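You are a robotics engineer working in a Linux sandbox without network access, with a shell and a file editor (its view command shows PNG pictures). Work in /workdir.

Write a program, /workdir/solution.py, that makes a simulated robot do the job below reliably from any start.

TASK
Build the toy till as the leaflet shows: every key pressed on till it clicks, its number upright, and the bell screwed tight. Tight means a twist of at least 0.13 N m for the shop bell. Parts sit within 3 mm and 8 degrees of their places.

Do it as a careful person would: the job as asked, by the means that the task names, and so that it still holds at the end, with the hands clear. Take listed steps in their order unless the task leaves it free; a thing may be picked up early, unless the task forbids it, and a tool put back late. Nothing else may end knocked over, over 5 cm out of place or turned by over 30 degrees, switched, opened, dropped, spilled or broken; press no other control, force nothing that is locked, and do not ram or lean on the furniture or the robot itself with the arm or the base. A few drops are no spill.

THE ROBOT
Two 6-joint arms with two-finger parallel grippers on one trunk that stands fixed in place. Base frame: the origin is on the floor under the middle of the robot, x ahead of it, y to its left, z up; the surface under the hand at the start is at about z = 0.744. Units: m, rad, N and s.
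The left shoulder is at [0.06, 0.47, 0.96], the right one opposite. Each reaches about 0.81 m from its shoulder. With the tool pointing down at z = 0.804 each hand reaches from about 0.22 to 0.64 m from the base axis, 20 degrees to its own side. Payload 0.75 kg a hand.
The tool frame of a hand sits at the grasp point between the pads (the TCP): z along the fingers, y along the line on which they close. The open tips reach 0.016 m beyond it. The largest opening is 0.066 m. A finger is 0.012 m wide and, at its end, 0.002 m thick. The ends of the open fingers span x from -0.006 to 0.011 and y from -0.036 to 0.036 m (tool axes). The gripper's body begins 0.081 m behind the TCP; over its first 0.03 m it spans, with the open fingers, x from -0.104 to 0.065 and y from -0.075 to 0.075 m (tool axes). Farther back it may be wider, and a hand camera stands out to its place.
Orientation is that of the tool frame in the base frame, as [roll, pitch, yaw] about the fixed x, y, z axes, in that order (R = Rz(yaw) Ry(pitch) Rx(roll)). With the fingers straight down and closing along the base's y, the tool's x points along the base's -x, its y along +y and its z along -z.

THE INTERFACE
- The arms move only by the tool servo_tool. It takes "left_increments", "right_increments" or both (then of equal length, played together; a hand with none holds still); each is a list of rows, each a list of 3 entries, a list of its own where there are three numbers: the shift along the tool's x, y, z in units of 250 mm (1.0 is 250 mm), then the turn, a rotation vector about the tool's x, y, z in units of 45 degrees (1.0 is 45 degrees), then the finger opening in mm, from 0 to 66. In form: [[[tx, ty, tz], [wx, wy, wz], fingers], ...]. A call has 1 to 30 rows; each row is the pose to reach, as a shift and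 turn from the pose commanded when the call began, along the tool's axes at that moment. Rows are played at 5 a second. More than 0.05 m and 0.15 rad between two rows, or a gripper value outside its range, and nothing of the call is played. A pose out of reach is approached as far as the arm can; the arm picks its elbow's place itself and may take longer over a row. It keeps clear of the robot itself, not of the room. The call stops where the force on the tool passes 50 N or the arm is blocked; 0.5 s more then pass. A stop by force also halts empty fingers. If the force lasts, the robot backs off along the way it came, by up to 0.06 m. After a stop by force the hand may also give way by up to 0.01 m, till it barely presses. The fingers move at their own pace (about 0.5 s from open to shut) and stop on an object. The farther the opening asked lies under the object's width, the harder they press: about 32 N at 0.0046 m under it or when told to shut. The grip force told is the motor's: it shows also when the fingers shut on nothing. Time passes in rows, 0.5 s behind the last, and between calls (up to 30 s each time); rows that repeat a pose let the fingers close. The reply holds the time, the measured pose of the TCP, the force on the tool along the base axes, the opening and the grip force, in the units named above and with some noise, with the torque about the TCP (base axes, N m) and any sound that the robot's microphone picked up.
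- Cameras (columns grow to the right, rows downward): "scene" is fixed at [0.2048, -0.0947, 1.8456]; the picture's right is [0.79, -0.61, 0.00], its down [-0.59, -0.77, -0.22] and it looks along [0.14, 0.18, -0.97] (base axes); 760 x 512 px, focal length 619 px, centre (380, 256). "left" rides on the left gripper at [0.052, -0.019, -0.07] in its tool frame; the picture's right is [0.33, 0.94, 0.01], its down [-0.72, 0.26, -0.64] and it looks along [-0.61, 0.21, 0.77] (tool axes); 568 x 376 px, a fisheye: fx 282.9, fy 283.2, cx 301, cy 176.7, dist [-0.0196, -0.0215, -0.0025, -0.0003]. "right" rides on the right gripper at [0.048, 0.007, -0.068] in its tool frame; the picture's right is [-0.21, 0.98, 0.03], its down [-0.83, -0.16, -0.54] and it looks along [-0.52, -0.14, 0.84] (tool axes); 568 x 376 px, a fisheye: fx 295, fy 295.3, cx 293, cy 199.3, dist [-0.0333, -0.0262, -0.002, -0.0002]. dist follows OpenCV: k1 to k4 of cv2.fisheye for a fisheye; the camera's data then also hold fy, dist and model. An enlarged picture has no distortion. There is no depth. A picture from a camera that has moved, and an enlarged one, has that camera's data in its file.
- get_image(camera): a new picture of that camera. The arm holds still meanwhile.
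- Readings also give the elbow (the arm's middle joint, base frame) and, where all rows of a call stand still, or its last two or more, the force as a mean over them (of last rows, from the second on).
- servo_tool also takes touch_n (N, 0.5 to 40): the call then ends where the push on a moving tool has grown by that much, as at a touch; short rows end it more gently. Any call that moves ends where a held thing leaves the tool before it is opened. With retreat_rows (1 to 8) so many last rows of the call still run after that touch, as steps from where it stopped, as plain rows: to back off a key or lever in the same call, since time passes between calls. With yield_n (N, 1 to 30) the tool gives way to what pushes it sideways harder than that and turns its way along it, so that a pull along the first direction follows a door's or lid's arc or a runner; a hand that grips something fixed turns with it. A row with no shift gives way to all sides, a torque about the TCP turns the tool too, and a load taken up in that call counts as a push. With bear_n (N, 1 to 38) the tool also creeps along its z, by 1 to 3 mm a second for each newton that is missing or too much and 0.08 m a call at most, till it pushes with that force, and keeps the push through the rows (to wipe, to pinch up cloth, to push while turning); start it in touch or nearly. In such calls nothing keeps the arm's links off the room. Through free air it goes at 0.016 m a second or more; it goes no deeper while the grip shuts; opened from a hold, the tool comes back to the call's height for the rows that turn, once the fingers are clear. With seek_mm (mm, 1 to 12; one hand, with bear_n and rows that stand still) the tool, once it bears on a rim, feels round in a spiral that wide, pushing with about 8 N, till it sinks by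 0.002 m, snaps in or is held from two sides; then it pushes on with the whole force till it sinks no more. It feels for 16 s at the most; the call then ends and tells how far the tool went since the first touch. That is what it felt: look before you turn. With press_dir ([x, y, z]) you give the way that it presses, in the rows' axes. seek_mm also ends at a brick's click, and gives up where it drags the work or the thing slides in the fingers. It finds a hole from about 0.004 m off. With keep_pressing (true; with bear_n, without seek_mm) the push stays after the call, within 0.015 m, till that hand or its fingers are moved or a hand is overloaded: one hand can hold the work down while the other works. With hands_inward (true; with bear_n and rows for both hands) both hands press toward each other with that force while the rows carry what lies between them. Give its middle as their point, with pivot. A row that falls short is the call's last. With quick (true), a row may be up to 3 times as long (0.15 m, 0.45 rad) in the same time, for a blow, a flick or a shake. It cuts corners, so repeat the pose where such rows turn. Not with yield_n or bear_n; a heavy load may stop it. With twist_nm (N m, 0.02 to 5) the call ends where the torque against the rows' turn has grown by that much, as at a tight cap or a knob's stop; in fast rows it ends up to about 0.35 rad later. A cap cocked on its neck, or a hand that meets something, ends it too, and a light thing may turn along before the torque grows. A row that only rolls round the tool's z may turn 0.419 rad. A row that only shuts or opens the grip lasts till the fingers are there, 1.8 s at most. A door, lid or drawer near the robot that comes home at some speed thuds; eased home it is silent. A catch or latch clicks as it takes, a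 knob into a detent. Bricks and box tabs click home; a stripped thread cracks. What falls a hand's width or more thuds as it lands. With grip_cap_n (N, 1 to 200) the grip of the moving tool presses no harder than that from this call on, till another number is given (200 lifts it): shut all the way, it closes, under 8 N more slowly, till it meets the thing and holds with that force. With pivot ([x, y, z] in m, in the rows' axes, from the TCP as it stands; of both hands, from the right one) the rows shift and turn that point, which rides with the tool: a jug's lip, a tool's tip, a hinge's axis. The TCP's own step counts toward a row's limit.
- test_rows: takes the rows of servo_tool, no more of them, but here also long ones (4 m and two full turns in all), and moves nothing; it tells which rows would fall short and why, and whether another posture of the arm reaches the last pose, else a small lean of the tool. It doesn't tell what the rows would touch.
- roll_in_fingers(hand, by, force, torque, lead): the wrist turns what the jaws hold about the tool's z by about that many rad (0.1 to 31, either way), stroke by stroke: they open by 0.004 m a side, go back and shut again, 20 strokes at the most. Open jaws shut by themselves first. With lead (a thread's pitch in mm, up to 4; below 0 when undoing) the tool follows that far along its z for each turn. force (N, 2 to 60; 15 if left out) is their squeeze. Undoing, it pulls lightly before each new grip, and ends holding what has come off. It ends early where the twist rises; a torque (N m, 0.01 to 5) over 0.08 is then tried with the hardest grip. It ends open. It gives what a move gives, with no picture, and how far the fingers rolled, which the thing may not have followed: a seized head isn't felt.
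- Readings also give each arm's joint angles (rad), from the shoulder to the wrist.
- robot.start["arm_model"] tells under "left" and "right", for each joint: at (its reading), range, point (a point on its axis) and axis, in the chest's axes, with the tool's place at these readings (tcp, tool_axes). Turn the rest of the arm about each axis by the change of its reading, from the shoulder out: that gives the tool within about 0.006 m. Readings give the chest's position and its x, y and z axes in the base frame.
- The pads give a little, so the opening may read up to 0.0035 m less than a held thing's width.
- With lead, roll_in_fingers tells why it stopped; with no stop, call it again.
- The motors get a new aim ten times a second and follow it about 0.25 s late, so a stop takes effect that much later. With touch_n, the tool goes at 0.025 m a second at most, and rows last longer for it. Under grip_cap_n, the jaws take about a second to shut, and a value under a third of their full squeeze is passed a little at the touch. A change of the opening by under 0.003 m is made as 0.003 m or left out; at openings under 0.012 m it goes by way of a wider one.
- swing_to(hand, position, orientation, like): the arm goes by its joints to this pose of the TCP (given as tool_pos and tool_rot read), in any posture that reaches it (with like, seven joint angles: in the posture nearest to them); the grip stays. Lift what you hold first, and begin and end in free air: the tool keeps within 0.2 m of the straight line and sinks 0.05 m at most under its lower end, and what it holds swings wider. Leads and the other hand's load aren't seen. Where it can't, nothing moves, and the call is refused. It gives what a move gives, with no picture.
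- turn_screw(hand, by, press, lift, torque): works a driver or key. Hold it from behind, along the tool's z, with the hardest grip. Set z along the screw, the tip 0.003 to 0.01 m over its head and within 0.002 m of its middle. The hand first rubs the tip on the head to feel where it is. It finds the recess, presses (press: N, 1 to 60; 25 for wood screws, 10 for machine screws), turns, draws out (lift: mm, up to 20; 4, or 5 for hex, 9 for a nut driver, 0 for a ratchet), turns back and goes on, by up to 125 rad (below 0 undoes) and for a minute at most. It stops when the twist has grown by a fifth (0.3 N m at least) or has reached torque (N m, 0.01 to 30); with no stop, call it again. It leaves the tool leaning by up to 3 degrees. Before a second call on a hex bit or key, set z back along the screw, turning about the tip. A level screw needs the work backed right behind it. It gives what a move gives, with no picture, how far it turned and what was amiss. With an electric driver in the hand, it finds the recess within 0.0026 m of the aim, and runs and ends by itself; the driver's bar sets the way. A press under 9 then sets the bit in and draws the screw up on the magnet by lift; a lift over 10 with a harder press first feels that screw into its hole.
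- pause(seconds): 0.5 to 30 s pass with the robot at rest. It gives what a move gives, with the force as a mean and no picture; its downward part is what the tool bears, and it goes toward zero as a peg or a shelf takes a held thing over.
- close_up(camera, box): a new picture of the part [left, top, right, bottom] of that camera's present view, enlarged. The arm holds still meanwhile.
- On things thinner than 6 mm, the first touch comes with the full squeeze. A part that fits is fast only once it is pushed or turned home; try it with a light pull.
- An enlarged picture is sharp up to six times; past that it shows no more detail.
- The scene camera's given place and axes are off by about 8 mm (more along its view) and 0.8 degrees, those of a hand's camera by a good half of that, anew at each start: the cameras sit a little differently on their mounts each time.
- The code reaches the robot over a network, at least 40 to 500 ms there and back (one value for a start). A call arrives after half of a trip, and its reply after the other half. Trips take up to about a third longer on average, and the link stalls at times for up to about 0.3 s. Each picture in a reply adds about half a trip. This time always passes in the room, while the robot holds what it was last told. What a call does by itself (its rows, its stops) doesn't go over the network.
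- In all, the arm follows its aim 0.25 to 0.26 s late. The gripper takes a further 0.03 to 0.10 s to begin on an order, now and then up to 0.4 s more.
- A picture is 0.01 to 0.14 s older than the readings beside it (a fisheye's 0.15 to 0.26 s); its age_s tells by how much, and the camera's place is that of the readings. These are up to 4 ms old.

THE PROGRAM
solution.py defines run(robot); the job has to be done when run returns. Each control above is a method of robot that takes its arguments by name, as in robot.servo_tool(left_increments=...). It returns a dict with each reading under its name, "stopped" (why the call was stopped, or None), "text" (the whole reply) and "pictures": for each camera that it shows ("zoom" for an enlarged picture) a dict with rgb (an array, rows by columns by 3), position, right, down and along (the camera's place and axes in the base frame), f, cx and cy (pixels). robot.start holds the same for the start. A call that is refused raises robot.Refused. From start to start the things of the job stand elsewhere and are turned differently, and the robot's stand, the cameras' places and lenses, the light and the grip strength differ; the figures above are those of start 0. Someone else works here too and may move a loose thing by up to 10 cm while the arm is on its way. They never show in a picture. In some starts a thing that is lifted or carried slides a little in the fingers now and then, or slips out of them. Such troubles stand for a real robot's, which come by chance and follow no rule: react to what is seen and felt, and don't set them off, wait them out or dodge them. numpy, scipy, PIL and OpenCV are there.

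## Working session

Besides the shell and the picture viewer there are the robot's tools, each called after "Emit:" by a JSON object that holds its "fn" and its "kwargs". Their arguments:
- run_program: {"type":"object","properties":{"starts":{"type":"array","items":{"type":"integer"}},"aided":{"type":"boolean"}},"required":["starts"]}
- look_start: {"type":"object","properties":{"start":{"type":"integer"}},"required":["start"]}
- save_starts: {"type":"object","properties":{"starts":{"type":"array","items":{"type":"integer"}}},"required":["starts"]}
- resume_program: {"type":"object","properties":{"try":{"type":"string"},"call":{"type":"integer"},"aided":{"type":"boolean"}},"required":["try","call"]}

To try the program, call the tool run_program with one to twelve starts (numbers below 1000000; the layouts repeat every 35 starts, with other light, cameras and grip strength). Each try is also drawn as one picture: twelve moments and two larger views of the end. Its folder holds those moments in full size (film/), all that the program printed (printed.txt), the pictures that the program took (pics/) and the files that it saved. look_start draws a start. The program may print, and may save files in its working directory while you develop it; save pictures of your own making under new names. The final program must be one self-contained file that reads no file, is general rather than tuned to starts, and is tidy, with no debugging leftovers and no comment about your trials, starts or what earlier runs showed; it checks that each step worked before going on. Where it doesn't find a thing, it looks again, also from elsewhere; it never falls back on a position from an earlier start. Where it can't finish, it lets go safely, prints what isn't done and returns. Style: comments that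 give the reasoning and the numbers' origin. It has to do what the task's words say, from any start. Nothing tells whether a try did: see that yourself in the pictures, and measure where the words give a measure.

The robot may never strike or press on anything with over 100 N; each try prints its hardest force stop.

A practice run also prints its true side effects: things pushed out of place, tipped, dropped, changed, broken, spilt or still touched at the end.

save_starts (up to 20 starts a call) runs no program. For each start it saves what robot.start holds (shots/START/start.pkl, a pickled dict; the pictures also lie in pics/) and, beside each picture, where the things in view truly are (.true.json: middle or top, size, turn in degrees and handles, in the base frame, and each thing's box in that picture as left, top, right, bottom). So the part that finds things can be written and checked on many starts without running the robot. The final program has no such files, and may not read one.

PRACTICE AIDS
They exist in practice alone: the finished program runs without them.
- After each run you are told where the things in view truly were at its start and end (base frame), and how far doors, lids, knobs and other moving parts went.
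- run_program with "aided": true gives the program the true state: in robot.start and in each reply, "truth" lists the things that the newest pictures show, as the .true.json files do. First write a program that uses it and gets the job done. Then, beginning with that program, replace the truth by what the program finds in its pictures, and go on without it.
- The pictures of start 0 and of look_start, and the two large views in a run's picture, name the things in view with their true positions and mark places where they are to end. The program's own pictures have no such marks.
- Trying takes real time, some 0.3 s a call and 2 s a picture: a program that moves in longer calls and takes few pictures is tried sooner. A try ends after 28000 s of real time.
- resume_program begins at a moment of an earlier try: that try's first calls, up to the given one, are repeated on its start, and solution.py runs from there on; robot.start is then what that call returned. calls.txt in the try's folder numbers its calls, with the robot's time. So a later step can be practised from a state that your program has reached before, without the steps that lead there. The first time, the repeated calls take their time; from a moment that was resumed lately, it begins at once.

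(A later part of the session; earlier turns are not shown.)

```bash
cd /workdir && cat src/i_hand.py
```

```text
# ---------------------------------------------------------------- taking and setting down

HOVER = 0.05                                         # over a grasp; the post's top is 36 mm over the fingertips
CARRY = 0.045                                        # a part is carried this high, which clears all others but the post
WEIGHTS = {"till": 5.0, "drawer": 1.5}               # N, by the arm's sag under them; the other parts weigh next to nothing


class Handler(Planner):
    """Takes parts up and sets them down, looking before and after."""

    def see_again(self, arm, part):
        """Looks whether a part still lies as it did, within a few mm, and notes how it lies now."""
        was, rack = part.pose, self.parts["rack"]
        if part.on is rack:
            pic = arm.look(apply(rack.pose, rack.points * [1.2, 1.8, 3]))
            others = self.hiding(pic, [rack] + [coin for coin in self.pieces if coin.on is rack])
            T, share = settle_lying(pic, rack, rack.pose, others, 8 * MM)
            if share > 0.6:
                self.put(rack, T)
            score, T = next(((s, P) for coin, s, P in coins_in_rack(pic, self.parts, T, others) if coin is part), (0, None))
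        else:
            pic = arm.look_at(apply(was, part.middle), part.radius + 0.02)
            others = self.hiding(pic, [part])
            # Where a side is as bright as the table, the outline may settle beside the part; then nearer guesses are tried.
            score, T = -1, None
            for x, y, reach in np.array([(0, 0, 8), (0, 0, 1), (2, 0, 1), (-2, 0, 1), (0, 2, 1), (0, -2, 1)]) * MM:
                if score < SURE:
                    fit = settle_lying(pic, part, shifted(was, [x, y, 0]), others, reach, self.astray(part))
                    score, T = max((score, T), judge(pic, part, *fit, others, True), key=lambda verdict: verdict[0])
        note("see_again", part.name, score, T if T is None else step_to(was, T) * 1e3)
        if score == 0:
            self.find(part, was[:3, 3])
            track = np.vstack([apply(P, 1.2 * part.points) for P in (was, part.pose)])      # it may have shoved others on its way
            for other in self.pieces:
                if other is not part and other.on is None and other.pose is not None and overlap(track, apply(other.pose, other.points)):
                    self.find(other, other.pose[:3, 3])
            return False
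        part.pose, part.score = T, max(score, part.score)
        return np.all(np.abs(step_to(was, T)) < [6 * MM] * 3 + [0.15] * 3)

    def check_on(self, part):
        arm = self.nearest_arm(part.pose[:3, 3])
        if self.view_from(arm, part.pose[:3, 3], 0.24):
            self.see_again(arm, part)

    def see_till(self, arm, reach=8 * MM):
        """Measures the till from where the hand is."""
        till = self.till
        pic = arm.look(apply(till.pose, TILL[0].points * self.scale * 1.15))
        others = self.hiding(pic, [till] + [part for part in self.pieces if part.on is till]) + self.in_hand(arm)
        solids, level = self.built(pic), levelled(till.pose, till.pose[2, 3])
        T, share = settle(pic, solids, level, others, reach)
        if share < 0.75:
            T, share = max((T, share), settle(pic, solids, level, others, 0.025), key=lambda f: f[1])
        note("see_till", share, step_to(till.pose, T) * 1e3)
        if share < (0.5 if norm((T - level)[:3, 3]) < 3 * MM else 0.6):
            raise Trouble("the till is not seen where it was")
        self.put(till, T)

    @staticmethod
    def in_hand(arm):
        return [(arm.part.solids, inv(arm.chain.mount) @ arm.held)] if arm.part else []

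    def see_held(self, arm):
        """Measures how the part sits in the fingers, and tells whether it was seen there.

        It is taken to slide, and to swivel only if nothing else fits: given that freedom, an outline settles on a bevel's inner edges.
        It can't lean toward a flat pad. One view tells that lean only to a degree, which would be enough to jam the drawer.
        """
        part, mount = arm.part, arm.chain.mount
        if not arm.holding:
            raise Trouble(f"the {part} has slipped out of the fingers")
        if part.name == "bell":                      # it mirrors the fingers, and shows no outline between them
            return False
        pic = arm.look(apply(arm.tool @ arm.held, part.middle + (part.points - part.middle) * (1 + 0.012 / part.radius)))
        ray = unit((apply(arm.held, part.middle) - mount[:3, 3]) * [1, 0, 1])
        others = pic.fingers + [(self.till.solids, inv(pic.pose) @ self.till.pose)] * (part.name == "drawer")

        def fitted(reach, depth, swivel=0, solids=part.solids):
            held = pose(FINGERTIP / 2 + depth * ray, Ry(swivel * DEG)) @ pose(-FINGERTIP / 2) @ arm.held
            prior = belief([4 * MM, 0.2 * MM, 2 * MM, 0.0003, 0.1 if swivel else 0.003, 0.005], held)
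            rough = fit_shape(pic, solids, inv(mount) @ held, prior, reach, others, reach / 14)
            fit = fit_shape(pic, solids, rough.T, prior, MM, others, 0.2 * MM)
            return Fit(fit.T, fit.share / (0.8 if part.name == "drawer" else 1))         # a fifth of its rims don't stand out, yellow on yellow

        best = fitted(4 * MM, 0)
        # Where a key's side mirrors the ground, its groove passes for its lower edge and it seems too far off. Its cap alone then fits.
        if best.share < 0.9 and part.name in STEMS:
            cap = Solid(part.colour, np.maximum(part.points / MM, [-np.inf, -np.inf, GROOVE * part.scale]))
            rival = fitted(4 * MM, 0, solids=[cap])
            best = rival if rival.share > best.share + 0.05 and rival.T[2, 3] < best.T[2, 3] + MM else best
        if best.share < 0.85:                        # it may have slid farther; that has to fit clearly better
            rival = max(fitted(3 * MM, -3 * MM), fitted(3 * MM, 3 * MM), fitted(9 * MM, 0), key=lambda f: f.share)
            best = rival if rival.share > max(best.share + 0.12, 0.8) else best
        if best.share < 0.7:
            rival = max((fitted(6 * MM, 0, swivel) for swivel in (-25, -10, 10, 25)), key=lambda f: f.share)
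            best = rival if rival.share > 0.92 else best
        note("see_held", part.name, best.share, arm.gap * 1e3, best.share and step_to(np.eye(4), mount @ best.T @ inv(arm.held)) * 1e3)
        if best.share > np.interp(norm((mount @ best.T - arm.held)[:3, 3]), [2 * MM, 12 * MM], [0.55, 0.85]):     # a long slide needs good proof
            arm.held = mount @ best.T
        return best.share > 0.7

    @staticmethod
    def steer(arm, T, within, way=Z, tries=3):
        """Trims the tool till the fingertips are near where T has them, and tells how near; along way, a third counts.

        Each order lands about 1 mm off at random, so this is a matter of trying again.
        """
        for k in range(tries + 1):
            miss = apply(T, FINGERTIP) - apply(arm.tool, FINGERTIP)
            off = norm(miss - 2 / 3 * (miss @ way) * way)
            if off < within or k == tries:
                note("steer", k, miss * 1e3)
                return off
            arm.trim(T)

    def take(self, arm, part, width, tool, squarely=True):
        """From the hover over a part: down, with the fingers as wide as its neighbours allow, and grip.

        The pads give up to 3.5 mm. A wider gap than the part means that it is askew, which will do on the way to a stopover.
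        """
        ways = width + 2 * LEEWAY * np.array([2.4, 2, 1.5, 1])
        free = self.crowding(arm, np.array([tool] * 3), ways[:3] + 4 * MM, self.obstacles(part)[:1]) == 0
        arm.grip(ways[np.argmax([*free, True])])
        part.tried.append(tool)
        arm.check(arm.line(raised(tool, 0.5 * MM), 0.08))
        if self.steer(arm, tool, 2 * MM, tool[:3, 1]) > 6 * MM:
            raise Trouble(f"the fingers don't get down beside the {part}")
        arm.check(arm.grip(0, 2))
        note("grip", part.name, arm.gap * 1e3, width * 1e3, arm.reply[arm.hand + "_grip_force"])
        if not -min(4.5 * MM, 0.7 * width) < arm.gap - width < (2.5 if squarely else 6) * MM:
            raise Trouble(f"the fingers shut to {arm.gap / MM:.1f} mm on the {part}")
        part.tried.pop()
        grasps = (part.twins[:, None] @ part.grasps).reshape(-1, 4, 4)
        found = inv(part.pose) @ arm.tool
        grasp = grasps[np.argmin(np.sum((grasps - found) ** 2 * [1, 1, 1, 1e3], (1, 2)))]
        arm.part, arm.held = part, inv(nudge(grasp, step_to(grasp, found) * [1, 0, 1, 0, 1, 0]))
        arm.span, arm.origin, arm.load = arm.gap, part.pose, WEIGHTS.get(part.name, 0.0)
        part.pose = part.on = None

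    @staticmethod
    def let_go(arm, T, leeway=LEEWAY):
        """Opens the fingers a little, with the part at rest at pose T, and draws the hand up.

        A light part can cling to a pad. Shutting the fingers over it tells; then it is pressed down and let go again.
        """
        part, tool, arm.load = arm.part, arm.tool, 0.0
        for _ in range(3):
            arm.grip(arm.span + 2 * leeway + MM, 2)
            part.pose, arm.part = T, None
            arm.rise(HOVER, 0.1)
            arm.grip(0)
            if arm.gap < 2 * MM:
                return arm.check(arm.grip(OPEN))
            part.pose, arm.part = None, part
            arm.check(arm.line(raised(tool, -2 * MM), 0.04, learn=False))
        part.on = None
        raise Trouble(f"the {part} clings to the fingers")

    def tool_for(self, arm, T, seating=False):
        """The tool's pose that has the held part at pose T, or at a twin of it."""
        cost, tools = self.holds(arm, arm.part, T[None], self.obstacles(arm.part, 10.0), seating,
                                 (inv(arm.held)[None], np.array([arm.gap])))
        if np.isinf(cost[0, 0]):
            raise Trouble(f"the {arm.part} has turned in the fingers")
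        return tools[0, 0]

    def set_down(self, arm, T):
        """Lays the held part at pose T, unless the camera sees or the hand feels that something has been put there."""
        part = arm.part
        self.travel(arm, raised(self.tool_for(arm, T), CARRY))
        self.see_held(arm)
        ground = np.vstack([np.r_[T[:2, 3], self.table] + circle(share * (part.radius + 0.012), 0) for share in (0.3, 0.7, 1)])
        view = Overview(arm.look_at(ground.mean(0), part.radius + 0.06), self.table)
        coloured = (view.tints != GREY) & ~view.covered(self.hiding(view.pic, ()) + self.in_hand(arm), 4)
        note("set_down", view.shows(coloured, ground).mean())
        if T is arm.origin or view.shows(coloured, ground).mean() < 0.08:
            arm.load = 0.0                           # the table is to bear it
            arm.line(self.tool_for(arm, T), 0.05, learn=False)
            note("down", (arm.tool @ arm.held - T)[:3, 3] * 1e3)
            if T is arm.origin or (arm.tool @ arm.held - T)[2, 3] < 7 * MM:
                return self.let_go(arm, T)
        self.floor = stamp(np.uint8(self.floor), ground, 0) > 0
        raise Trouble(f"something lies where the {part} was to be set down")

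    def put_aside(self, arm):
        """Lays the held part on free table: back where it lay; else upright if the hand can; else as it hangs in the fingers."""
        part, grasp = arm.part, (inv(arm.held)[None], np.array([arm.gap]))
        obstacles = self.obstacles(part, 10.0)
        vacant = self.heights()[cells_of(apply(arm.origin, edge_points(part.solids[:1])))].max() < self.table + 5 * MM
        for R in [None] * bool(vacant and part.name not in SLOTS) + [part.rests[0][0][:3, :3], (arm.tool @ arm.held)[:3, :3]]:
            poses = arm.origin[None] if R is None else self.lying(part, R)
            cost = self.holds(arm, part, poses, obstacles, grasps=grasp)[0][:, 0] if len(poses) else [np.inf]
            if np.min(cost) < 10:
                return self.set_down(arm, arm.origin if R is None else poses[np.argmin(cost)])
        self.set_down(arm, arm.origin)

    def fetch(self, part, park=False):
        """Gets the part into a hand that can seat it; or, to park it, onto free table.

        A part that has not moved, yet doesn't show from two sides close by, is taken as it was measured from farther off.
        """
        unseen = 0
        for _ in range(8):
            arm, width, tool, stopover = self.plan(part, park)
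            was, arm.opening = part.pose, OPEN
            self.travel(arm, raised(tool, HOVER))
            if unseen > 1 or self.see_again(arm, part):
                self.take(arm, part, width, part.pose @ inv(was) @ tool, stopover is None)
                arm.rise(CARRY)
                self.see_held(arm)
                if stopover is not None:
                    self.set_down(arm, stopover)
                if stopover is None or park:
                    return arm
                unseen = 0
            elif norm((part.pose - was)[:3, 3]) < 6 * MM:
                part.tried.append(tool)
                unseen += 1
        raise Trouble(f"the {part} could not be taken")

    def in_the_way(self, part):
        """Whether a part lies on the till's site; or on its way there, unless it can't be moved and the till must go over it."""
        points = apply(part.pose, part.points)
        return overlap(self.footprint(self.site, 0.01, part), points) or overlap(self.swept(), points) and self.movable(part)

    def clear_site(self):
        """Parks what lies on the till's site or close behind it; then makes sure that nothing near it has been moved onto it meanwhile."""
        def behind(part):
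            return self.shielded(part, self.site[None])[0] and self.movable(part)

        for again in range(3):
            for part in sorted(self.loose, key=lambda p: -p.pose[1, 3]):
                if self.in_the_way(part) or not again and behind(part):
                    self.fetch(part, park=True)
            for part in sorted(self.loose, key=lambda p: p.pose[1, 3]):
                if overlap(self.footprint(self.site, 0.1), apply(part.pose, part.points)):
                    self.check_on(part)
            if not any(map(self.in_the_way, self.loose)):
                return
        raise Trouble("the till's site can't be cleared")

    def routes_to(self, site):
        """The till's poses on the way to a site, straight or bowed to a side. It turns late, when it is clear of its neighbours."""
        start = self.till.pose
        shift, angle = (site - start)[:3, 3], yaw_of(site @ inv(start))
        for bow in (0, 0.02, -0.02, 0.04, -0.04, 0.06, -0.06):
            yield np.array([pose(start[:3, 3] + s * shift + bow * np.sin(np.pi * s) * Y, Rz(s * s * angle) @ start[:3, :3])
                            for s in np.linspace(0, 1, 13)])

    def carries(self, arm, route, obstacles):
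        """For each grasp, the costs of carrying the till from the start of a route to each of its poses, and from each to its end."""
        till = self.till
        tips = till.grasps[:, :3, 3] + till.grasps[:, :3, :3] @ FINGERTIP
        cost, tools = self.holds(arm, till, route, obstacles)
        cost += 30 * norm(tips[:, :2] * (1 - np.abs(till.grasps[:, :2, 1])))             # off its middle, it would swivel between the pads
        # A stretched arm barely lifts the till. Leaning the tool brings the wrist, 0.2 m behind it, nearer the shoulder.
        cost += (np.maximum(norm(tools[..., :2, 3] - 0.2 * tools[..., :2, 2] - arm.chain.shoulder[:2]) - 0.48, 0) / 0.04) ** 2
        some = np.isfinite(cost).any(0)
        own = [(cv2.dilate(self.heights(self.pieces), disc(2 * MM)), np.inf)]             # a leaning hand may meet the till itself
        cost[:, some] += self.crowding(arm, till.pose @ till.grasps[some], till.widths[some] + 4 * LEEWAY, own)
        angles = arm.chain.ik_many((route[:, None] @ till.grasps).reshape(-1, 4, 4))[0].reshape(*cost.shape, 6)
        breaks = np.cumsum(np.isinf(cost) | (np.abs(np.diff(angles, axis=0, prepend=angles[:1])).max(2) > 0.7), 0)
        return np.where(breaks == 0, cost[0] + cost, np.inf), np.where(breaks == breaks[-1], cost + cost[-1], np.inf)

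    def till_move(self, sites, prices):
        """Settles on one of these sites and on the route there, on which the till may be set down once for a fresh grasp.

        Gives the first leg: the arm, its grasp's number, and the till's poses.
        """
        till, obstacles, arms, least = self.till, self.obstacles(self.till), list(self.arms.values()), np.inf
        fixed = np.maximum(self.heights([till, *filter(self.movable, self.pieces)]), self.clutter) > self.table + MM
        no_room = fixed | ~self.floor
        ground = np.vstack([share * edge_points(till.solids[:1]) for share in np.linspace(0.2, 1.1, 7)])
        for site, price in zip(sites, prices):
            if price >= least:
                break
            route = min(self.routes_to(site), key=lambda poses: sum(fixed[cells_of(apply(T, ground))].sum() for T in poses[2:]))
            there, onward = np.stack([self.carries(arm, route, obstacles) for arm in arms], 1)
            stops = [np.inf if no_room[cells_of(apply(T, ground))].any() else 2 * REGRASP for T in route[1:-1]]
            totals = price + there + np.r_[np.inf, stops + onward.min((0, 2))[1:-1], 0][:, None]
            if totals.min() < least:
                a, stop, k = np.unravel_index(totals.argmin(), totals.shape)
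                least, self.site, self.route = totals.min(), site, route
        if np.isinf(least):
            self.site = None
            raise Trouble("no hand can carry the till")
        note("till_move", least, arms[a].hand, till.grasps[k], self.site, stop)
        return arms[a], k, self.route[:stop + 1]

    def carry_till(self, arm, k, route):
        """Carries the till along a route by a key's stem."""
        till = self.till
        grasp, arm.opening = till.grasps[k], OPEN
        self.travel(arm, raised(till.pose @ grasp, HOVER))
        self.see_till(arm)
        # It is carried low, in case it slips, and lifted higher only if it has to pass over something.
        passed = np.any([stamp(np.zeros(GRID, np.uint8), apply(T, 1.03 * till.points), 1) for T in route[1:]], 0)
        lift = np.clip(np.maximum(self.heights([till]), self.clutter)[passed].max() - self.table + 0.025, 0.035, 0.085)
        way = [arm.near(raised(T @ grasp, min(lift, 0.03 + 0.015 * n))) for n, T in enumerate(route)]
        self.take(arm, till, till.widths[k], till.pose @ grasp)
        # So loaded, the joints' friction alone can read as enough force for a stop; then the way is taken up again.
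        for _ in range(4):
            if not arm.follow([way[:1], way], 0.05) or not arm.holding:
                break
            way = way[np.argmin(norm(way - arm.angles)):]
        arm.load = 0.0
        if not arm.holding or norm((arm.tool - route[-1] @ grasp)[:2, 3]) > 0.03:
            raise Trouble("the till could not be carried to its site")
        arm.check(arm.line(route[-1] @ grasp, 0.04, learn=False))
        self.let_go(arm, route[-1])
        self.see_till(arm, 0.02)

    @property
    def strayed(self):
        """How far the till is off its site, as a share of what the choice of the site allows for."""
        step = step_to(self.site, self.till.pose)
        return max(norm(step[:2]) / STRAY, abs(step[5]) / STRAY_TURN)

    def bring_till(self):
        """Clears a site that both hands reach, and brings the till there."""
        if self.site is None:
            self.till_move(*self.sites())
        for _ in range(3):
            leg = self.till_move([self.site], [0])
            self.clear_site()
            checkpoint(self, "parked")
            self.carry_till(*leg)
            if self.strayed < 0.7:
                self.route = [self.till.pose]
                return
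        raise Trouble("the till has not come to its site")

    def recover(self):
        """After a trouble: empties the hands, draws them up, and finds out anew where the things near them are."""
        spot = self.arms[self.busy].tool[:3, 3]
        for arm in sorted(self.arms.values(), key=lambda a: a.hand != self.busy):
            if arm.part is self.till:
                T, arm.load = levelled(arm.tool @ arm.held, self.table), 0.0
                if arm.holding:
                    arm.follow([[arm.near(T @ inv(arm.held))]], 0.04, False)
                self.let_go(arm, T)
            elif arm.holding:
                arm.part.tried.append(arm.tool)
                self.withdraw(arm)
                self.see_held(arm)
                self.put_aside(arm)
            elif arm.hand == self.busy:
                arm.part, arm.load = None, 0.0
                arm.grip(max(arm.opening, arm.gap + LEEWAY))
                arm.rise(HOVER * (arm.tool[2, 3] < self.table + 0.2))
        self.find_till_again()
        for part in self.pieces:
            if part.pose is None or part.on is None and part.score < LIKELY:
                self.find(part, spot)
            elif part.on is None and norm((part.pose[:3, 3] - spot)[:2]) < part.radius + 0.13:
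                self.check_on(part)

    def withdraw(self, arm):
        """Draws the held part out of its seat, if it is in it."""
        x, y, z = (inv(self.seat_of(arm.part)) @ arm.tool @ arm.held)[:3, 3]
        if arm.part.name == "drawer" and abs(x) < 0.02 and y > -0.07 and z < 0.01:
            arm.check(arm.line(shifted(arm.tool, (-0.075 - y) * self.till.pose[:3, 1]), 0.04, learn=False))
        arm.rise(0.03)
```

```bash
cd /workdir && cat src/h_plan.py
```

```text
# ---------------------------------------------------------------- planning grasps and places

LEEWAY = 5 * MM                                      # between each open finger and the part
REGRASP = 2.5                                        # the cost of setting a part down and taking it anew
DRAWN = 64 * MM                                      # the drawer stands out this far when the hand lets go of it
RUN_UP = 78 * MM                                     # and so much farther, a little askew, when the hand begins to feed it in
THREAD = 5 * MM                                      # the bell stands this high before it is screwed
STRAY, STRAY_TURN = 0.022, 9 * DEG                   # the drawer may push the till this far off its site; from farther it is brought back
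STOPOVERS = [(0.27, 0)] + [(x, side * y) for side in (1, -1) for x, y in ((0.27, 0.13), (0.38, 0.16), (0.36, 0.32), (0.42, 0.5))]


def askew(tools):
    """Each tool pose turned and leant about its fingertips; the closing fingers then bring the part into line."""
    tips = tools[:, :3, 3] + tools[:, :3, :3] @ FINGERTIP
    for yaw, lean in itertools.product((0, -20 * DEG, 20 * DEG), np.array([0, -3, 3, -12, 12, -22, 22]) * DEG):
        leant = tools.copy()
        leant[:, :3, :3] = Rz(yaw) @ Rotation.from_rotvec(np.cross(Z, tools[:, :3, 1]) * lean).as_matrix() @ tools[:, :3, :3]
        leant[:, :3, 3] = tips - leant[:, :3, :3] @ FINGERTIP + Z * abs(lean) * 0.015
        yield leant, 15 * yaw ** 2 + 25 * lean ** 2


class Planner(Cell):
    """Chooses hands, grasps and places by their costs. Hands always come and go straight up and down."""

    def __init__(self, robot):
        super().__init__(robot)
        self.site, self.route = None, []             # where the till is built, and its poses on the way there

    def obstacles(self, part, price=np.inf):
        """Maps of heights, each with what it costs to dip into it: known things, the clutter, the towers, and their nearness."""
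        known = self.heights([part] + self.pieces * (part is self.till))         # no piece is left in the till's way
        clutter = self.clutter.copy()
        if part.pose is not None:                    # right beside a part, the views can't tell how high things are
            stamp(clutter, part.pose[:3, 3] + circle(part.radius + 0.02, 0), self.table)
        return [(cv2.dilate(known, disc(2 * MM)), price), (cv2.dilate(known, disc(6 * MM)), 0.4), (clutter, 4.0),
                (self.towers, 4.0), (cv2.dilate(self.towers, disc(0.016)), 1.0)]

    @staticmethod
    def crowding(arm, tools, openings, obstacles):
        """The cost of what the hand would touch, or nearly, at each of these poses."""
        cost = np.zeros(len(tools))
        for opening in np.unique(openings):
            some, hull = openings == opening, arm.hull(min(opening, OPEN))
            clouds = np.float32(hull @ tools[some, :3, :3].transpose(0, 2, 1) + tools[some, None, :3, 3])
            low, cells = clouds[..., 2] - np.interp(hull[:, 2], [-0.03, 0.01], [4 * MM, -MM]), cells_of(clouds)
            cost[some] = sum(np.where(np.any(low < heights[cells], 1), price, 0) for heights, price in obstacles)
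        return cost

    def holds(self, arm, part, poses, obstacles, seating=False, grasps=None, loosely=False):
        """The cost of each grasp, and the tool's pose for it, with the part at each of these poses (all the same way up)."""
        spare = -MM if grasps else MM if loosely else 6 * MM            # a plan leaves room for the part to sit a little otherwise
        grasps, widths = grasps or (part.grasps, part.widths)
        local = (part.twins[:, None] @ grasps).reshape(-1, 4, 4)
        up = poses[0, 2, :3] @ local[:, :3, :3]
        tilt = np.arccos(np.clip(-up[:, 2], -1, 1))
        # The bell is turned by the wrist, so there the tool must be upright. Elsewhere a tilt only makes aiming harder.
        usable = np.flatnonzero((tilt < (3 if seating and part.name == "bell" else 55) * DEG) & (np.abs(up[:, 1]) < 0.3))
        if seating and part.name == "drawer":        # the camera must face the till without leaning on it, and see it between wide fingers
            usable = usable[(local[usable, 1, 0] < -0.5) & (local[usable, 1, 2] > -0.3) & (widths[usable % len(grasps)] == widths.max())]
        if part.name in SLOTS and (seating or part.pose is None or abs(part.pose[2, 1]) < 0.5):      # only a flat coin goes by its rim
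            usable = usable[widths[usable % len(grasps)] == widths.min()]
        which = usable % len(grasps)
        bias = (tilt[usable] / ((24 if seating else 45) * DEG)) ** 2 + 20 * up[usable, 1] ** 2
        if seating:                                  # the camera sees more of the till when it looks inward
            on_till = part.place @ local[usable]
            bias += 0.4 + 3 * np.sum(on_till[:, :2, 0] * on_till[:, :2, 3], 1)
        plain = (poses[:, None] @ local[usable]).reshape(-1, 4, 4)
        slot = (np.arange(len(poses))[:, None] * len(grasps) + which).ravel()
        openings = np.tile(widths[which], len(poses)) + LEEWAY * (1 if seating else 4 if loosely else 2)
        best, best_tools = np.full(len(poses) * len(grasps), np.inf), np.zeros((len(poses) * len(grasps), 4, 4))
        for tools, extra in askew(plain) if loosely and len(plain) else [(plain, 0)]:
            cost = arm.strain(tools, spare) * (1 + seating) + np.tile(bias, len(poses)) + extra
            ok = np.flatnonzero(np.isfinite(cost))
            cost[ok] += self.crowding(arm, tools[ok], openings[ok], obstacles)
            cost += sum(2.0 * (tools[:, :3, 0] @ T[:3, 0] > 0.85) * (norm((tools - T)[:, :2, 3]) < 0.05) for T in part.tried)
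            if arm.part is part:                     # a hand that is nearly there had better not turn to a twin pose
                cost += (norm((tools - arm.tool)[:, :3, 3]) < 0.06) * (1 - tools[:, :3, 0] @ arm.tool[:3, 0])
            better = np.flatnonzero(cost < best[slot])
            better = better[np.argsort(-cost[better])]
            best[slot[better]], best_tools[slot[better]] = cost[better], tools[better]
        return best.reshape(len(poses), -1), best_tools.reshape(len(poses), -1, 4, 4)

    def stations(self, part):
        """A part's first and last pose, in the till's frame, as the hand seats it. The drawer and the bell have a way to go from there."""
        ways = {"drawer": [-Y * (DRAWN + RUN_UP), -Y * DRAWN], "bell": [Z * THREAD]}.get(part.name, [0])
        return np.array([shifted(part.place, way * self.scale) for way in ways])

    def seat_of(self, part):
        return self.till.pose @ self.stations(part)[-1]

    def footprint(self, site, margin=0.0, part=None):
        """The corners of the table that a part must leave to the till; till the drawer is in, with room for that and a finger in front."""
        drawer = self.parts["drawer"]
        front = -100 if drawer.on or part is drawer else -225
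        return apply(site, ring(220 * self.scale + 2 * margin / MM, (82 - front) * self.scale + 2 * margin / MM, 0, 0,
                                0, (82 + front) / 2 * self.scale) * MM)

    def swept(self):
        """Points round the ground that the till passes over on the way to its site, with 1 cm to spare."""
        return np.vstack([apply(T, self.till.points * 1.1) for T in self.route])

    def room_for(self, part):
        """The map of how far it is to the nearest thing, to the table's edge, and to the ground that the till needs."""
        free = stamp(np.uint8(self.floor & (self.heights([part]) < self.table + MM)), self.swept(), 0)
        return cv2.distanceTransform(stamp(free, self.footprint(self.route[-1], 0, part), 0), cv2.DIST_L2, 5) * CELL

    def lying(self, part, R, anywhere=False):
        """Poses on free table, in many yaws, of the part turned by R: where it is, and on the roomiest spot near each handy point.

        These leave 14 mm for a finger all round. With anywhere, spots all over the table are added, and the arm's own 4 mm of error will do.
        """
        room, edges, poses = self.room_for(part), edge_points(part.solids[:4]), []
        places = CORNER + np.argwhere(room[::3, ::3] > 0.55 * part.radius) * 3 * CELL
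        places = places if part.pose is None else np.vstack([part.pose[:2, 3], places])
        remoteness = [0.3 * norm(places - near) for near in STOPOVERS]
        remoteness += [norm(places - near) for near in np.mgrid[0.26:0.7:0.08, -0.56:0.6:0.08].reshape(2, -1).T if anywhere]
        for turned in (Rz(yaw * DEG) @ R for yaw in range(0, 360, 15 if anywhere else 30)):
            spare = room[cells_of(places[:, None] + edges @ turned[:2].T)].min(1)
            merit = np.where(spare > (4 if anywhere else 14) * MM, np.minimum(spare, 0.045), -1)
            best = np.unique([*np.argmax(merit - remoteness, 1)] + [0] * (part.pose is not None))
            poses += [pose([*places[k], self.table - (part.points @ R[2]).min()], turned) for k in best if merit[k] > 0]
        return np.array(poses)

    def stopovers(self, part, obstacles, anywhere):
        """Poses on free table, upright and, for a part that isn't, on its sides too; and each arm's holds on them."""
        ways = [] if part.name in SLOTS else [np.eye(3)]
        if abs(part.pose[2, 1]) > 0.5 if part.name in SLOTS else part.pose[2, 2] < 0.9:
            ways += [(rest @ S)[:3, :3] for rest, _ in part.rests[1:] for S in part.lookalikes]
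        ways = [ways[k] for k in np.unique(np.round([R[2] for R in ways], 3) + 0.0, axis=0, return_index=True)[1]]
        groups = [poses[k:k + 120] for poses in (self.lying(part, R, anywhere) for R in ways) for k in range(0, len(poses), 120)]
        costs = [np.vstack([np.zeros((0, len(part.grasps)))] + [self.holds(arm, part, poses, obstacles)[0] for poses in groups])
                 for arm in self.arms.values()]
        return [T for poses in groups for T in poses], np.array(costs)

    def picks(self, part, obstacles):
        """For each arm and grasp, the cost of taking the part from where it lies and the tool's pose; and whether these are askew."""
        for loosely in (False, True):
            costs, tools = zip(*[self.holds(arm, part, part.pose[None], obstacles, loosely=loosely) for arm in self.arms.values()])
            if np.isfinite(costs).any():
                break
        return np.vstack(costs), np.vstack(tools), loosely

    def movable(self, part):
        """Whether a part can be got out of the way. A coin is better left in its rack."""
        return part.pose is not None and part.name not in SLOTS and np.isfinite(self.picks(part, self.obstacles(part))[0]).any()

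    def shielded(self, part, sites):
        """For each site, whether the till there (9 cm high with its parts, and with 1 cm to spare) bars every good grasp of a part."""
        costs, tools, _ = self.picks(part, [(self.towers, 4.0)])
        barred, half = np.ones(len(sites), bool), self.till.points[:, :2].max(0) + 0.01
        for k, grasp in np.argwhere(costs < costs.min() + 2):
            hull = apply(tools[k, grasp], self.arms[HANDS[k]].hull(part.widths[grasp] + 2 * LEEWAY))
            low = (hull[hull[:, 2] < self.table + 0.09, :2] - sites[barred, None, :2, 3]) @ sites[barred, :2, :2]
            barred[barred] = np.all(np.abs(low) < half, 2).any(1)
        return barred

    def plan(self, part, park=False):
        """The first leg of the part's cheapest way to its seat: arm, grip's width, tool's pose, and the stopover if any."""
        arms, obstacles = list(self.arms.values()), self.obstacles(part)
        seats = (self.site if park else self.till.pose) @ self.stations(part)
        onward = np.array([self.holds(arm, part, seats, [] if park else obstacles, True)[0].max(0) for arm in arms])
        (pick, tools, loosely), stopover = self.picks(part, obstacles), None
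        rest = direct = onward + 4 * REGRASP * loosely               # taken askew, it may stay so; on a stopover it rights itself
        if park:
            rest = direct = np.full_like(onward, np.inf)
            onward = onward.clip(0, 20)
        for anywhere, gain in ((False, REGRASP), (True, 6 * REGRASP)):           # the long search only where much is to be gained
            if np.min(pick + rest) > pick.min() + onward.min() + gain:
                poses, costs = self.stopovers(part, obstacles, anywhere)
                ahead = onward
                for _ in range((1 if park else 4) * bool(poses)):    # each round allows one more stopover on the way
                    via = costs + np.min(costs + ahead[:, None], (0, 2))[:, None] + REGRASP
                    ahead, rest = np.minimum(ahead, via.min(1)), np.minimum(direct, via.min(1))
                    k, grasp = np.unravel_index(np.argmin(pick + rest), pick.shape)
                    stopover = poses[via[k, :, grasp].argmin()] if rest[k, grasp] < direct[k, grasp] else None
        total = pick + rest
        k, grasp = np.unravel_index(total.argmin(), pick.shape)
        note("plan", part.name, arms[k].hand, pick[k, grasp], total.min(), tools[k, grasp], stopover)
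        if np.isinf(total.min()):
            raise Trouble(f"no hand can take the {part} from where it lies")
        return arms[k], part.widths[grasp], tools[k, grasp], stopover

    def stranded(self, part):
        """Whether a part can be taken up, yet not be brought to its seat."""
        try:
            self.plan(part)
        except Trouble:
            return self.movable(part)
        return False

    def one_handed(self, part, sites, farther=0.0):
        """For each site, the cost of one hand's taking a part all the way to its seat, were that so much farther from the shoulder."""
        costs = []
        for arm, pick in zip(self.arms.values(), self.picks(part, [])[0].min(1)):
            seats = sites @ self.stations(part)[0]
            seats[:, :2, 3] += farther * unit(seats[:, :2, 3] - arm.chain.shoulder[:2])
            costs.append(pick + self.holds(arm, part, seats, [], part.name == "drawer")[0].min(1))
        return np.min(costs, 0)

    def sites(self):
        """Places for building the till, best first: on free table, and with every seat in reach of an upright hand."""
        poses = np.array([pose([x, y, self.table], Rz(yaw)) for x in np.arange(0.30, 0.53, 0.02)
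                          for y in np.arange(-0.2, 0.21, 0.02) for yaw in np.arange(24) * 15 * DEG])
        shoulders = np.array([arm.chain.shoulder[:2] for arm in self.arms.values()])[:, None]
        low, high = (f(self.footprint(np.eye(4), 0.012), 0) for f in (np.min, np.max))
        ground = np.array(list(itertools.product(*np.linspace(low[:2], high[:2], 20).T, [0], [1])))
        cells = cells_of(ground @ poses.transpose(0, 2, 1))
        # The till itself must stand on the table; the drawer in front of it had better be over the table too.
        blocked = np.maximum(self.heights([self.till, *self.pieces]), self.clutter) > self.table + MM
        cost = np.sum(2.0 * blocked[cells] + ~self.floor[cells] * np.where(ground[:, 1] > -0.09, 1, 0.05), 1)
        for part in self.pieces:
            hand_at = part.place[:, 3] - [0, 0.17 * (part.name == "drawer"), 0, 0]
            # An upright tool reaches 0.59 m from the shoulder, a tilted one 0.7 m.
            costs = (np.maximum(norm((poses @ hand_at)[:, :2] - shoulders) - 0.54, 0) / 0.07) ** 2
            costs += (np.maximum(0.27 - (poses @ hand_at)[:, 0], 0) / 0.03) ** 2              # near the robot's own plate
            if part.name in ("bell", "drawer"):
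                costs *= 30 if part.name == "bell" else 3
            if part.pose is not None:
                away = norm(part.pose[:2, 3] - shoulders)
                costs += (away > max(0.66, away.min())) * (30 if part.name in SLOTS else 2 * REGRASP)
                at = np.einsum("nji,nj->ni", poses[:, :2, :2], part.pose[:2, 3] - poses[:, :2, 3])
                in_the_way = norm(at - at.clip(low[:2], high[:2])) < part.radius
                cost += in_the_way * (100 if not self.movable(part) else 0.8 if part.name in STEMS else 1.6)
            cost += costs.min(0)
        cost += 0.3 * np.abs(wrap(np.arctan2(poses[:, 1, 0], poses[:, 0, 0]) - yaw_of(self.till.pose)))
        best = np.argsort(cost)[:600]
        poses, cost = poses[best], cost[best]
        for name in ("drawer", *SLOTS):              # there is nowhere to stand these for the other hand
            cost += self.one_handed(self.parts[name], poses).clip(0, 30)
        for name, yaw in itertools.product(SLOTS, (-STRAY_TURN, STRAY_TURN)):
            cost += 5 * np.isinf(self.one_handed(self.parts[name], poses @ pose(R=Rz(yaw)), STRAY))
        for part in self.loose:
            if not self.movable(part):
                cost += 10 * self.shielded(part, poses)
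        note("site", poses[cost.argmin()], cost.min())
        best = np.argsort(cost)[:150]
        return poses[best], cost[best]
```

```bash
cd /workdir && cat src/g_cell.py
```

```text
# ---------------------------------------------------------------- the work cell

def lookout(arm, target, distance, lean, spin, side=0.0):
    """The tool's pose that shows a point just beside the fingertips, from so far away.

    lean tips the fingers away from the shoulder, side tips them sideways, spin turns the wrist.
    """
    away = target - arm.chain.shoulder
    R = Rz(np.arctan2(away[1], away[0])) @ Ry(-lean) @ Rx(side) @ Rz(spin) @ DOWN
    camera = arm.chain.mount[:3, 3]
    return pose(target - R @ (camera + distance * unit([-0.25, -2 * camera[1], 1])), R)


CELL, CORNER, GRID = 2 * MM, np.array([-0.1, -0.9]), (550, 900)      # the map of the table: a cell's size, origin, cells
LOOKOUTS = [(x, y) for k, y in enumerate((0.53, 0.32, 0.11)) for x in (0.29, 0.47, 0.65)[::(-1) ** k]]
ROBOT = [block(None, 560, 1300, 0, 832, 0, -100)] + [block(None, 190, 190, 0, 1030, 60, 50, y) for y in (-470, 470)]


def cells_of(points):
    index = np.clip(np.rint((points[..., :2] - CORNER) / CELL).astype(int), 0, np.array(GRID) - 1)
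    return index[..., 0], index[..., 1]


def disc(radius):
    return cv2.getStructuringElement(cv2.MORPH_ELLIPSE, (2 * round(radius / CELL) + 1,) * 2)


def stamp(grid, points, value):
    """Fills the cells under the convex hull of the points."""
    cv2.fillConvexPoly(grid, cv2.convexHull(np.int32(np.stack(cells_of(points)[::-1], -1))), float(value))
    return grid


class Cell:
    """What is known of the table, the till and the parts, and the means to look at them."""

    def __init__(self, robot):
        self.robot = robot
        self.arms = {hand: Arm(robot, hand) for hand in HANDS}
        self.arms["left"].other, self.arms["right"].other = self.arms["right"], self.arms["left"]
        self.table, self.scale = 0.744, 1.0          # the task's rough height, until measured
        self.parts, self.busy = {}, None
        self.floor = self.clutter = None             # maps: where there is table; how high other things stand
        self.towers = None                           # the same for the carton and the leaflet alone, with a margin
        self.spins = np.array([40, -30, 5]) * DEG    # the wrist's angles for searching; the fingers hide other ground at each

    @property
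    def till(self):
        return self.parts["till"]

    @property
    def pieces(self):
        return list(self.parts.values())[2:]

    @property
    def loose(self):
        """The pieces that have been found and are not yet on the till."""
        return [part for part in self.pieces if part.pose is not None and part.on is not self.till]

    def put(self, carrier, T):
        """Notes a new pose of a thing, and of what rides on it."""
        for part in self.pieces:
            if part.on is carrier:
                part.pose = T @ inv(carrier.pose) @ part.pose
        carrier.pose = T

    def astray(self, part):
        """Whether a part lies loose on the till, where it may lean on a stem."""
        return part.on is None and apply(part.pose, part.points)[:, 2].min() > self.table + 0.03

    def bodies(self, but=(), seen_from=np.eye(4)):
        return [(p.solids, inv(seen_from) @ p.pose) for p in self.parts.values() if p.pose is not None and p not in but]

    def hiding(self, pic, but):
        return pic.fingers + self.bodies(but, pic.pose)

    def heights(self, but=()):
        """The map of the highest known thing over each cell. A top keeps the slope it is seen with: a degree is 4 mm across the till."""
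        grid = np.full(GRID, self.table, np.float32)
        for solids, T in self.bodies(but) + [(ROBOT, np.eye(4))]:
            up = T[:3, 2] if T[2, 2] > 0.99 else Z
            for points in (apply(T, solid.points) for solid in solids):
                j, i = cv2.findNonZero(stamp(np.zeros(GRID, np.uint8), points, 1)).reshape(-1, 2).T
                grid[i, j] = np.maximum(grid[i, j], (np.max(points @ up) - (CORNER + np.c_[i, j] * CELL) @ up[:2]) / up[2])
        return grid

    def travel(self, arm, target, speed=0.3):
        """Takes the tool, with what it holds, to a pose: by the lowest arch that clears everything."""
        if self.busy not in (None, arm.hand):
            other = self.arms[self.busy]
            self.travel(other, other.chain.fk(REST))
        self.busy = arm.hand
        if not arm.aim_known:
            arm.swing(arm.near(raised(arm.tool, 0.01)))
        points = np.vstack([arm.hull(arm.gap)] + ([apply(arm.held, edge_points(arm.part.solids[:1]))] if arm.part else []))
        heights = cv2.dilate(np.max([self.heights([arm.part]), self.clutter, self.towers], 0), disc(8 * MM))
        ends, best = (arm.tool, target), (np.inf, None)
        for rise in np.arange(0, 0.27, 0.03):
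            top = min(T[2, 3] for T in ends) + rise
            stops = [arm.angles] + [arm.near(raised(T, max(0, top - T[2, 3]))) for T in ends] + [arm.near(target)]
            path = np.vstack([np.linspace(a, b, 2 + int(np.abs(a - b).max() / 0.04)) for a, b in zip(stops, stops[1:])])
            clouds = np.array([apply(arm.chain.fk(q), points) for q in path])
            dips = np.maximum(heights[cells_of(clouds)] + 15 * MM - clouds[..., 2], 0).sum(1)
            # Near its two ends the tool may be as close to things as it is at these.
            near_end = np.min([norm(clouds[..., :2] - clouds[k, :, :2]).max(1) for k in (0, -1)], 0) < 6 * MM
            best = min(best, (np.max(dips * ~near_end) + 0.01 * rise, stops), key=lambda b: b[0])
            if best[0] <= 0.01 * rise:
                break
        arm.check(arm.follow([[stop] for stop in best[1][1:]], speed))

    def view_from(self, arm, point, distance, spin=0.0, side=0.0, lean=-10 * DEG):
        """Takes an empty hand to where it sees the point, leaning no more than its reach needs."""
        views = np.array([lookout(arm, point, distance, lean + more * DEG, spin, side) for more in range(0, 70, 4)])
        clouds = np.array([apply(T, arm.hull(OPEN)) for T in views])
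        heights = cv2.dilate(np.max([self.heights(), self.clutter, self.towers], 0), disc(0.015))
        ok = arm.chain.ik_many(views, 0.01)[1] & np.all(clouds[..., 2] > heights[cells_of(clouds)] + 0.02, 1)
        if ok.any():
            arm.opening = OPEN
            self.travel(arm, views[ok][0])
        return ok.any()

    def nearest_arm(self, point):
        return min(self.arms.values(), key=lambda arm: norm(point - arm.chain.shoulder) - 0.1 * (arm.hand == self.busy))

    def built(self, pic):
        """The solids of the till and of the parts on it, in the till's frame.

        The drawer's front, and any side seen so aslant that it mirrors the table, would give false edges; they are masked.
        """
        camera = (inv(self.till.pose) @ pic.pose)[:3, 3]
        masks = [mask.resized(self.scale) for mask in SIDES
                 if mask is SIDES[0] or 0 < (camera - mask.middle * self.scale)[:2] @ unit(mask.middle[:2]) < 0.4 * camera[2]]
        return self.till.solids + masks + [solid.moved(inv(self.till.pose) @ part.pose, part.name in STEMS)
                                           for part in self.pieces if part.on is self.till for solid in part.solids]

    def find_till_again(self):
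        """Looks for the till from above, wherever about its last place it may now stand."""
        till = self.till
        for spin, arm in itertools.product((0, 60 * DEG), sorted(self.arms.values(), key=lambda a: a.hand != self.busy)):
            if self.view_from(arm, till.pose[:3, 3], 0.38, spin):
                pic = arm.look_at(till.pose[:3, 3], 0.27)
                T, share = settle(pic, self.built(pic), till.pose, pic.fingers, 0.012)
                if share < 0.8:
                    fit = find_till(pic, self.table, self.built(pic))
                    if fit.share > share:
                        T, share = settle(pic, self.built(pic), levelled(pic.pose @ fit.T, self.table), pic.fingers, 8 * MM)
                note("find_till_again", share, T)
                if share > 0.7:
                    return self.put(till, T)
        raise Trouble("the till is not to be seen")

    def examine(self, arm, spot, level, length, candidates, fallen):
        """Takes a close picture of a spot, and notes a candidate that is seen there better than it was before."""
        if candidates[0].colour == "brown" and self.clutter[cells_of(spot)] > self.table + MM:
            return                                   # a wooden stand has a coin's colour, and edges enough
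        pic = arm.look_at(spot, 1.6 * max(part.radius for part in candidates) + 0.015)
        unsure = [p for p in self.parts.values() if p.score < SURE or p.on in candidates]
        others = self.hiding(pic, unsure)
        score, T, part = identify(pic, spot, length, level, candidates, others, fallen, level > self.table)
        note("identify", spot, length, part.name, score)
        if part.name == "rack":                      # the rack counts as found when its coins are
            for coin, share, P in coins_in_rack(pic, self.parts, T, others) if score > 0.85 else ():
                if share > coin.score and coin.on is not self.till:
                    coin.pose, coin.score, coin.on, part.pose = P, share, part, T
            part.score = min(self.parts[name].score for name in SLOTS)
        elif score >= SURE or score > part.score and not any(overlap(apply(T, 0.8 * part.points), apply(P, solids[0].points))
                                                             for solids, P in self.bodies(unsure + [self.till] * int(level > self.table))):
            part.pose, part.score, part.on = T, score, None

    def look_round(self, arm, point, wanted, fallen=False):
        """Takes a wide picture, and a closer one of each patch in it that may be a wanted part."""
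        view = Overview(arm.look_at(point, 0.18), self.table)
        for colour in ("yellow", "blue", "green", "wood", "brown", "grey", "chrome"):
            open_ = [part for part in wanted if part.score < SURE]
            for pixel, length in list(view.patches(colour, self.bodies(open_, view.pic.pose))):
                candidates = [part for part in open_ if part.colour == colour and part.score < SURE
                              and (1.2 if colour == "wood" else 0.4) * part.radius < length < 2 * part.radius + 0.025]
                if candidates:
                    self.examine(arm, on_level(view.pic, pixel, self.table + 0.015), self.table, length, candidates, fallen)
        return view

    def comb(self, arm, view, part):
        """Tries the part's outline on everything unexplained on the table, and on all of its colour that has fallen on the till."""
        pic, others = view.pic, self.hiding(view.pic, [part])
        deck = apply(self.till.pose, np.mgrid[-96:97:16, -72:73:16, DECK + 4:DECK + 5].reshape(3, -1).T * MM * self.scale)
        alike = np.isin(view.tints, TINTS[part.colour]) & ~view.covered(self.hiding(pic, [part, self.till, self.parts["drawer"]]), 2)
        places = [(pixel, self.table) for pixel in view.unexplained(others)]
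        places += [(pic.pixels(apply(inv(pic.pose), spot + 8 * MM * Z)), spot[2]) for spot in deck[view.shows(alike, deck + 8 * MM * Z)]]
        fits = [(*locate(pic, part, pixel, 0.015, level, part.rests, others, level > self.table), level) for pixel, level in places]
        for T, share, level in sorted(fits, key=lambda f: -f[1])[:4]:
            if share > 0.6 and part.score < SURE:
                self.examine(arm, apply(T, part.middle), level, 2 * part.radius, [part], True)

    def find(self, part, near=None):
        """Looks for a part: from several sides about a point, or about a doubtful sighting; else all over the table."""
        part.lose()
        wanted = [part]
        if part.name in SLOTS:
            wanted.append(self.parts["rack"])
            wanted[1].score = 0.0

        def look(point, *stance):
            arm = self.nearest_arm(point)
            if part.score >= SURE or not self.view_from(arm, point, *stance):
                return False
            view = self.look_round(arm, point, wanted, True)
            if part.score < LIKELY and part.name != "drawer":            # its colour can't be missed
                self.comb(arm, view, part)
            return True

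        def circle_round(point):
            for distance, spin, side, lean in ((0.34, 0, 0, -10), (0.24, 70, 20, 10), (0.24, -70, -20, 10), (0.24, 150, 0, -15)):
                look(point if part.score < LIKELY else part.pose[:3, 3], distance, spin * DEG, side * DEG, lean * DEG)

        points = [np.array([x, y * side, self.table]) for side in (1, -1) for x, y in LOOKOUTS]
        if near is not None:
            points.sort(key=lambda point: norm(point - near))
            circle_round(np.r_[near[:2], self.table])
        for point in points:
            best = part.score
            if best < LIKELY and any(look(point, 0.3, spin) for spin in self.spins) and part.score > best:
                circle_round(part.pose[:3, 3])
        if part.score < SURE:
            self.spins = np.roll(self.spins, -1)
        note("find", part.name, part.score, part.pose)
        if part.pose is None:
            raise Trouble(f"the {part} is not to be found")

    def survey(self):
        """Looks over the whole table for the parts, for bare table, and for what else stands there."""
        self.clutter = self.towers = np.full(GRID, self.table + 0.12, np.float32)
        views = []
        for arm in self.arms.values():
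            for x, y in LOOKOUTS:
                point = np.array([x, y * np.sign(arm.chain.shoulder[1]), self.table])
                if self.view_from(arm, point, 0.38):
                    views.append(self.look_round(arm, point, [p for p in self.parts.values() if p.name not in SLOTS]))
                    views[-1].pic.forget()
        self.find_till_again()
        self.map_table(views)
        checkpoint(self, "surveyed")
        for part in self.pieces:
            if part.score < SURE:
                self.find(part, None if part.pose is None else part.pose[:3, 3])
        self.map_table(views)

    def map_table(self, views):
        """Table is where any view shows it. Wood, card and paper stand where none does, as high as no view sees past."""
        shape = np.array(GRID) // 2
        ground = np.c_[CORNER + (np.indices(shape).reshape(2, -1).T + 0.25) * 2 * CELL, np.full(shape.prod(), self.table)]
        bare = np.any([view.shows(view.bare, ground) for view in views], 0)
        known = [view.covered(self.bodies((), view.pic.pose), 3) & ~view.hidden for view in views]
        stuff = ~bare & np.any([view.shows(view.stuff & ~mask, ground) for view, mask in zip(views, known)], 0)
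        tops = np.full(stuff.sum(), 0.2)
        for level in (0.16, 0.12, 0.09, 0.07, 0.055, 0.04, 0.03, 0.02, 0.01):
            points = ground[stuff] + [0, 0, level]
            for view, mask in zip(views, known):
                tops[view.shows(view.bare | (mask & (level > 0.05)), points)] = level
        clutter = np.zeros(len(ground), np.float32)
        clutter[stuff] = tops
        clutter = cv2.morphologyEx(clutter.reshape(shape), cv2.MORPH_OPEN, np.ones((3, 3)))
        labels = cv2.connectedComponents(np.uint8(clutter > 0))[1]
        size = np.sqrt(np.bincount(labels.ravel()))[labels] * 2 * CELL
        clutter[size < 0.042] = 0                    # smaller than any stand: glare, or a part
        towers = np.float32(0.28) * (clutter > 0.1) * (size > 0.12)       # too wide to see past; the carton on its end is that high
        self.clutter, towers = (np.float32(self.table) + grid.repeat(2, 0).repeat(2, 1) for grid in (clutter, towers))
        self.towers = cv2.dilate(towers, disc(0.012))                     # what the map and the hand may be off together
        floor = np.uint8(bare.reshape(shape).repeat(2, 0).repeat(2, 1))
        for part in self.parts.values():
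            if part.pose is not None:
                stamp(floor, apply(part.pose, part.points), 1)
        self.floor = (cv2.morphologyEx(floor, cv2.MORPH_CLOSE, disc(0.024)) > 0) & (self.clutter < self.table + MM)

    def first_sight(self, arm):
        """The till's fit from a high lookout over the middle of the table, or from beside that."""
        side = np.sign(arm.chain.shoulder[1])
        for x, y in ((0.5, 0), (0.5, -0.15 * side), (0.5, 0.15 * side), (0.6, 0), (0.35, 0)):
            for lean in np.arange(15, 60, 5) * DEG:
                angles = arm.chain.ik(lookout(arm, np.array([x, y, self.table]), 0.46, lean, 0), 0.01)
                if angles is not None:
                    arm.swing(angles)
                    pic = arm.look_at(np.array([x, y, self.table]), 0.36)
                    fit = find_till(pic, self.table)
                    if fit.share > 0.7:
                        return pic.pose @ fit.T
                    break
        raise Trouble("the till is not to be seen")

    def circle_till(self, arm):
        """Looks at the till from varied postures, and at the fingers. Gives the sightings, and the best fit of the fingers."""
        till, sightings, fingers = self.first_sight(arm), [], Fit(None)
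        for distance, lean, spin, side in ((0.38, 25, -120, 10), (0.25, 0, -70, -20), (0.36, 50, -25, 20), (0.25, 0, 0, 0),
                                           (0.40, 20, 35, -25), (0.25, 10, 80, 20), (0.30, 40, 130, -10)):
            middle = apply(till, [0, 0, DECK * MM])
            views = [lookout(arm, middle, distance, (lean + more) * DEG, spin * DEG, side * DEG) for more in range(0, 45, 5)]
            angles, ok = arm.chain.ik_many(np.array(views), 0.02)
            ok &= np.array([apply(T, FINGERTIP)[2] for T in views]) > self.table + 0.125
            if not ok.any():
                continue
            arm.follow([angles[ok][:1]])
            pic = arm.look(apply(till, TILL[0].points * 1.25))
            fit = Fit(inv(pic.pose) @ till)
            for reach, slack in ((0.05, 2 * MM), (0.012, MM), (0.003, 0.25 * MM)):
                fit = fit_shape(pic, TILL, fit.T, belief([0.03] * 3 + [0.1] * 3), reach, pic.fingers, slack)
            if fit.share < 0.75:
                fit = find_till(pic, till[2, 3])
            if fit.share > 0.75:
                sightings.append((arm.hand, arm.q, fit))
                till = pic.pose @ fit.T
            if fingers.share < 0.97:
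                fingers = max(self.see_fingers(arm), fingers, key=lambda f: f.share)
                arm.chain.mount = inv(fingers.T)
        arm.follow([[REST]])
        return sightings, fingers

    def measure_up(self):
        """Calibrates both arms on the till. Its views agree to a misfit of 1 or so, unless it has been moved between them."""
        chains = {hand: arm.chain for hand, arm in self.arms.items()}
        for allowed in (1.3, 1.8, 2.5):
            for arm in self.arms.values():
                arm.chain.offsets, arm.chain.mount = np.zeros(6), arm.chain.told_mount
                arm.swing(REST)
            sightings, fingers = zip(*map(self.circle_till, self.arms.values()))
            if min(map(len, sightings)) < 4 or min(fit.share for fit in fingers) < 0.85:
                continue
            hand, q, fit = sightings[-1][-1]
            till = levelled(chains[hand].fk(q) @ chains[hand].mount @ fit.T, self.table)
            till, scale, misfit = calibrate(chains, sum(sightings, []), dict(zip(HANDS, fingers)), till)
            note("calibrated", list(map(len, sightings)), scale, misfit, till, [c.offsets * 1e3 for c in chains.values()])
            if misfit < allowed:
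                self.parts, self.scale, self.table = kit(scale), scale, till[2, 3]
                self.till.pose, self.till.score = till, 1.0
                return
        raise Trouble("the cameras could not be calibrated")

    @staticmethod
    def see_fingers(arm):
        pic = arm.look_at(apply(arm.tool, FINGERTIP / 2), 0.058)
        solids = [s.moved(pose([0, side * arm.gap / 2, 0])) for side in (1, -1) for s in FINGERS[side]]
        fits = []
        for depth in (-9 * MM, 0, 9 * MM):           # only the short tips tell the depth, so start from several
            fit = Fit(inv(nudge(arm.chain.told_mount, [0, 0, depth, 0, 0, 0])))
            for reach, slack in ((0.015, MM), (0.003, 0.4 * MM), (0.001, 0.15 * MM)):
                guess = pose(fit.T[:3, 3], arm.chain.told_mount[:3, :3].T)
                fit = fit_shape(pic, solids, guess, belief([0.01] * 3 + [0.007] * 3), reach, slack=slack)
            fits.append(fit)
        return max(fits, key=lambda f: f.share)
```

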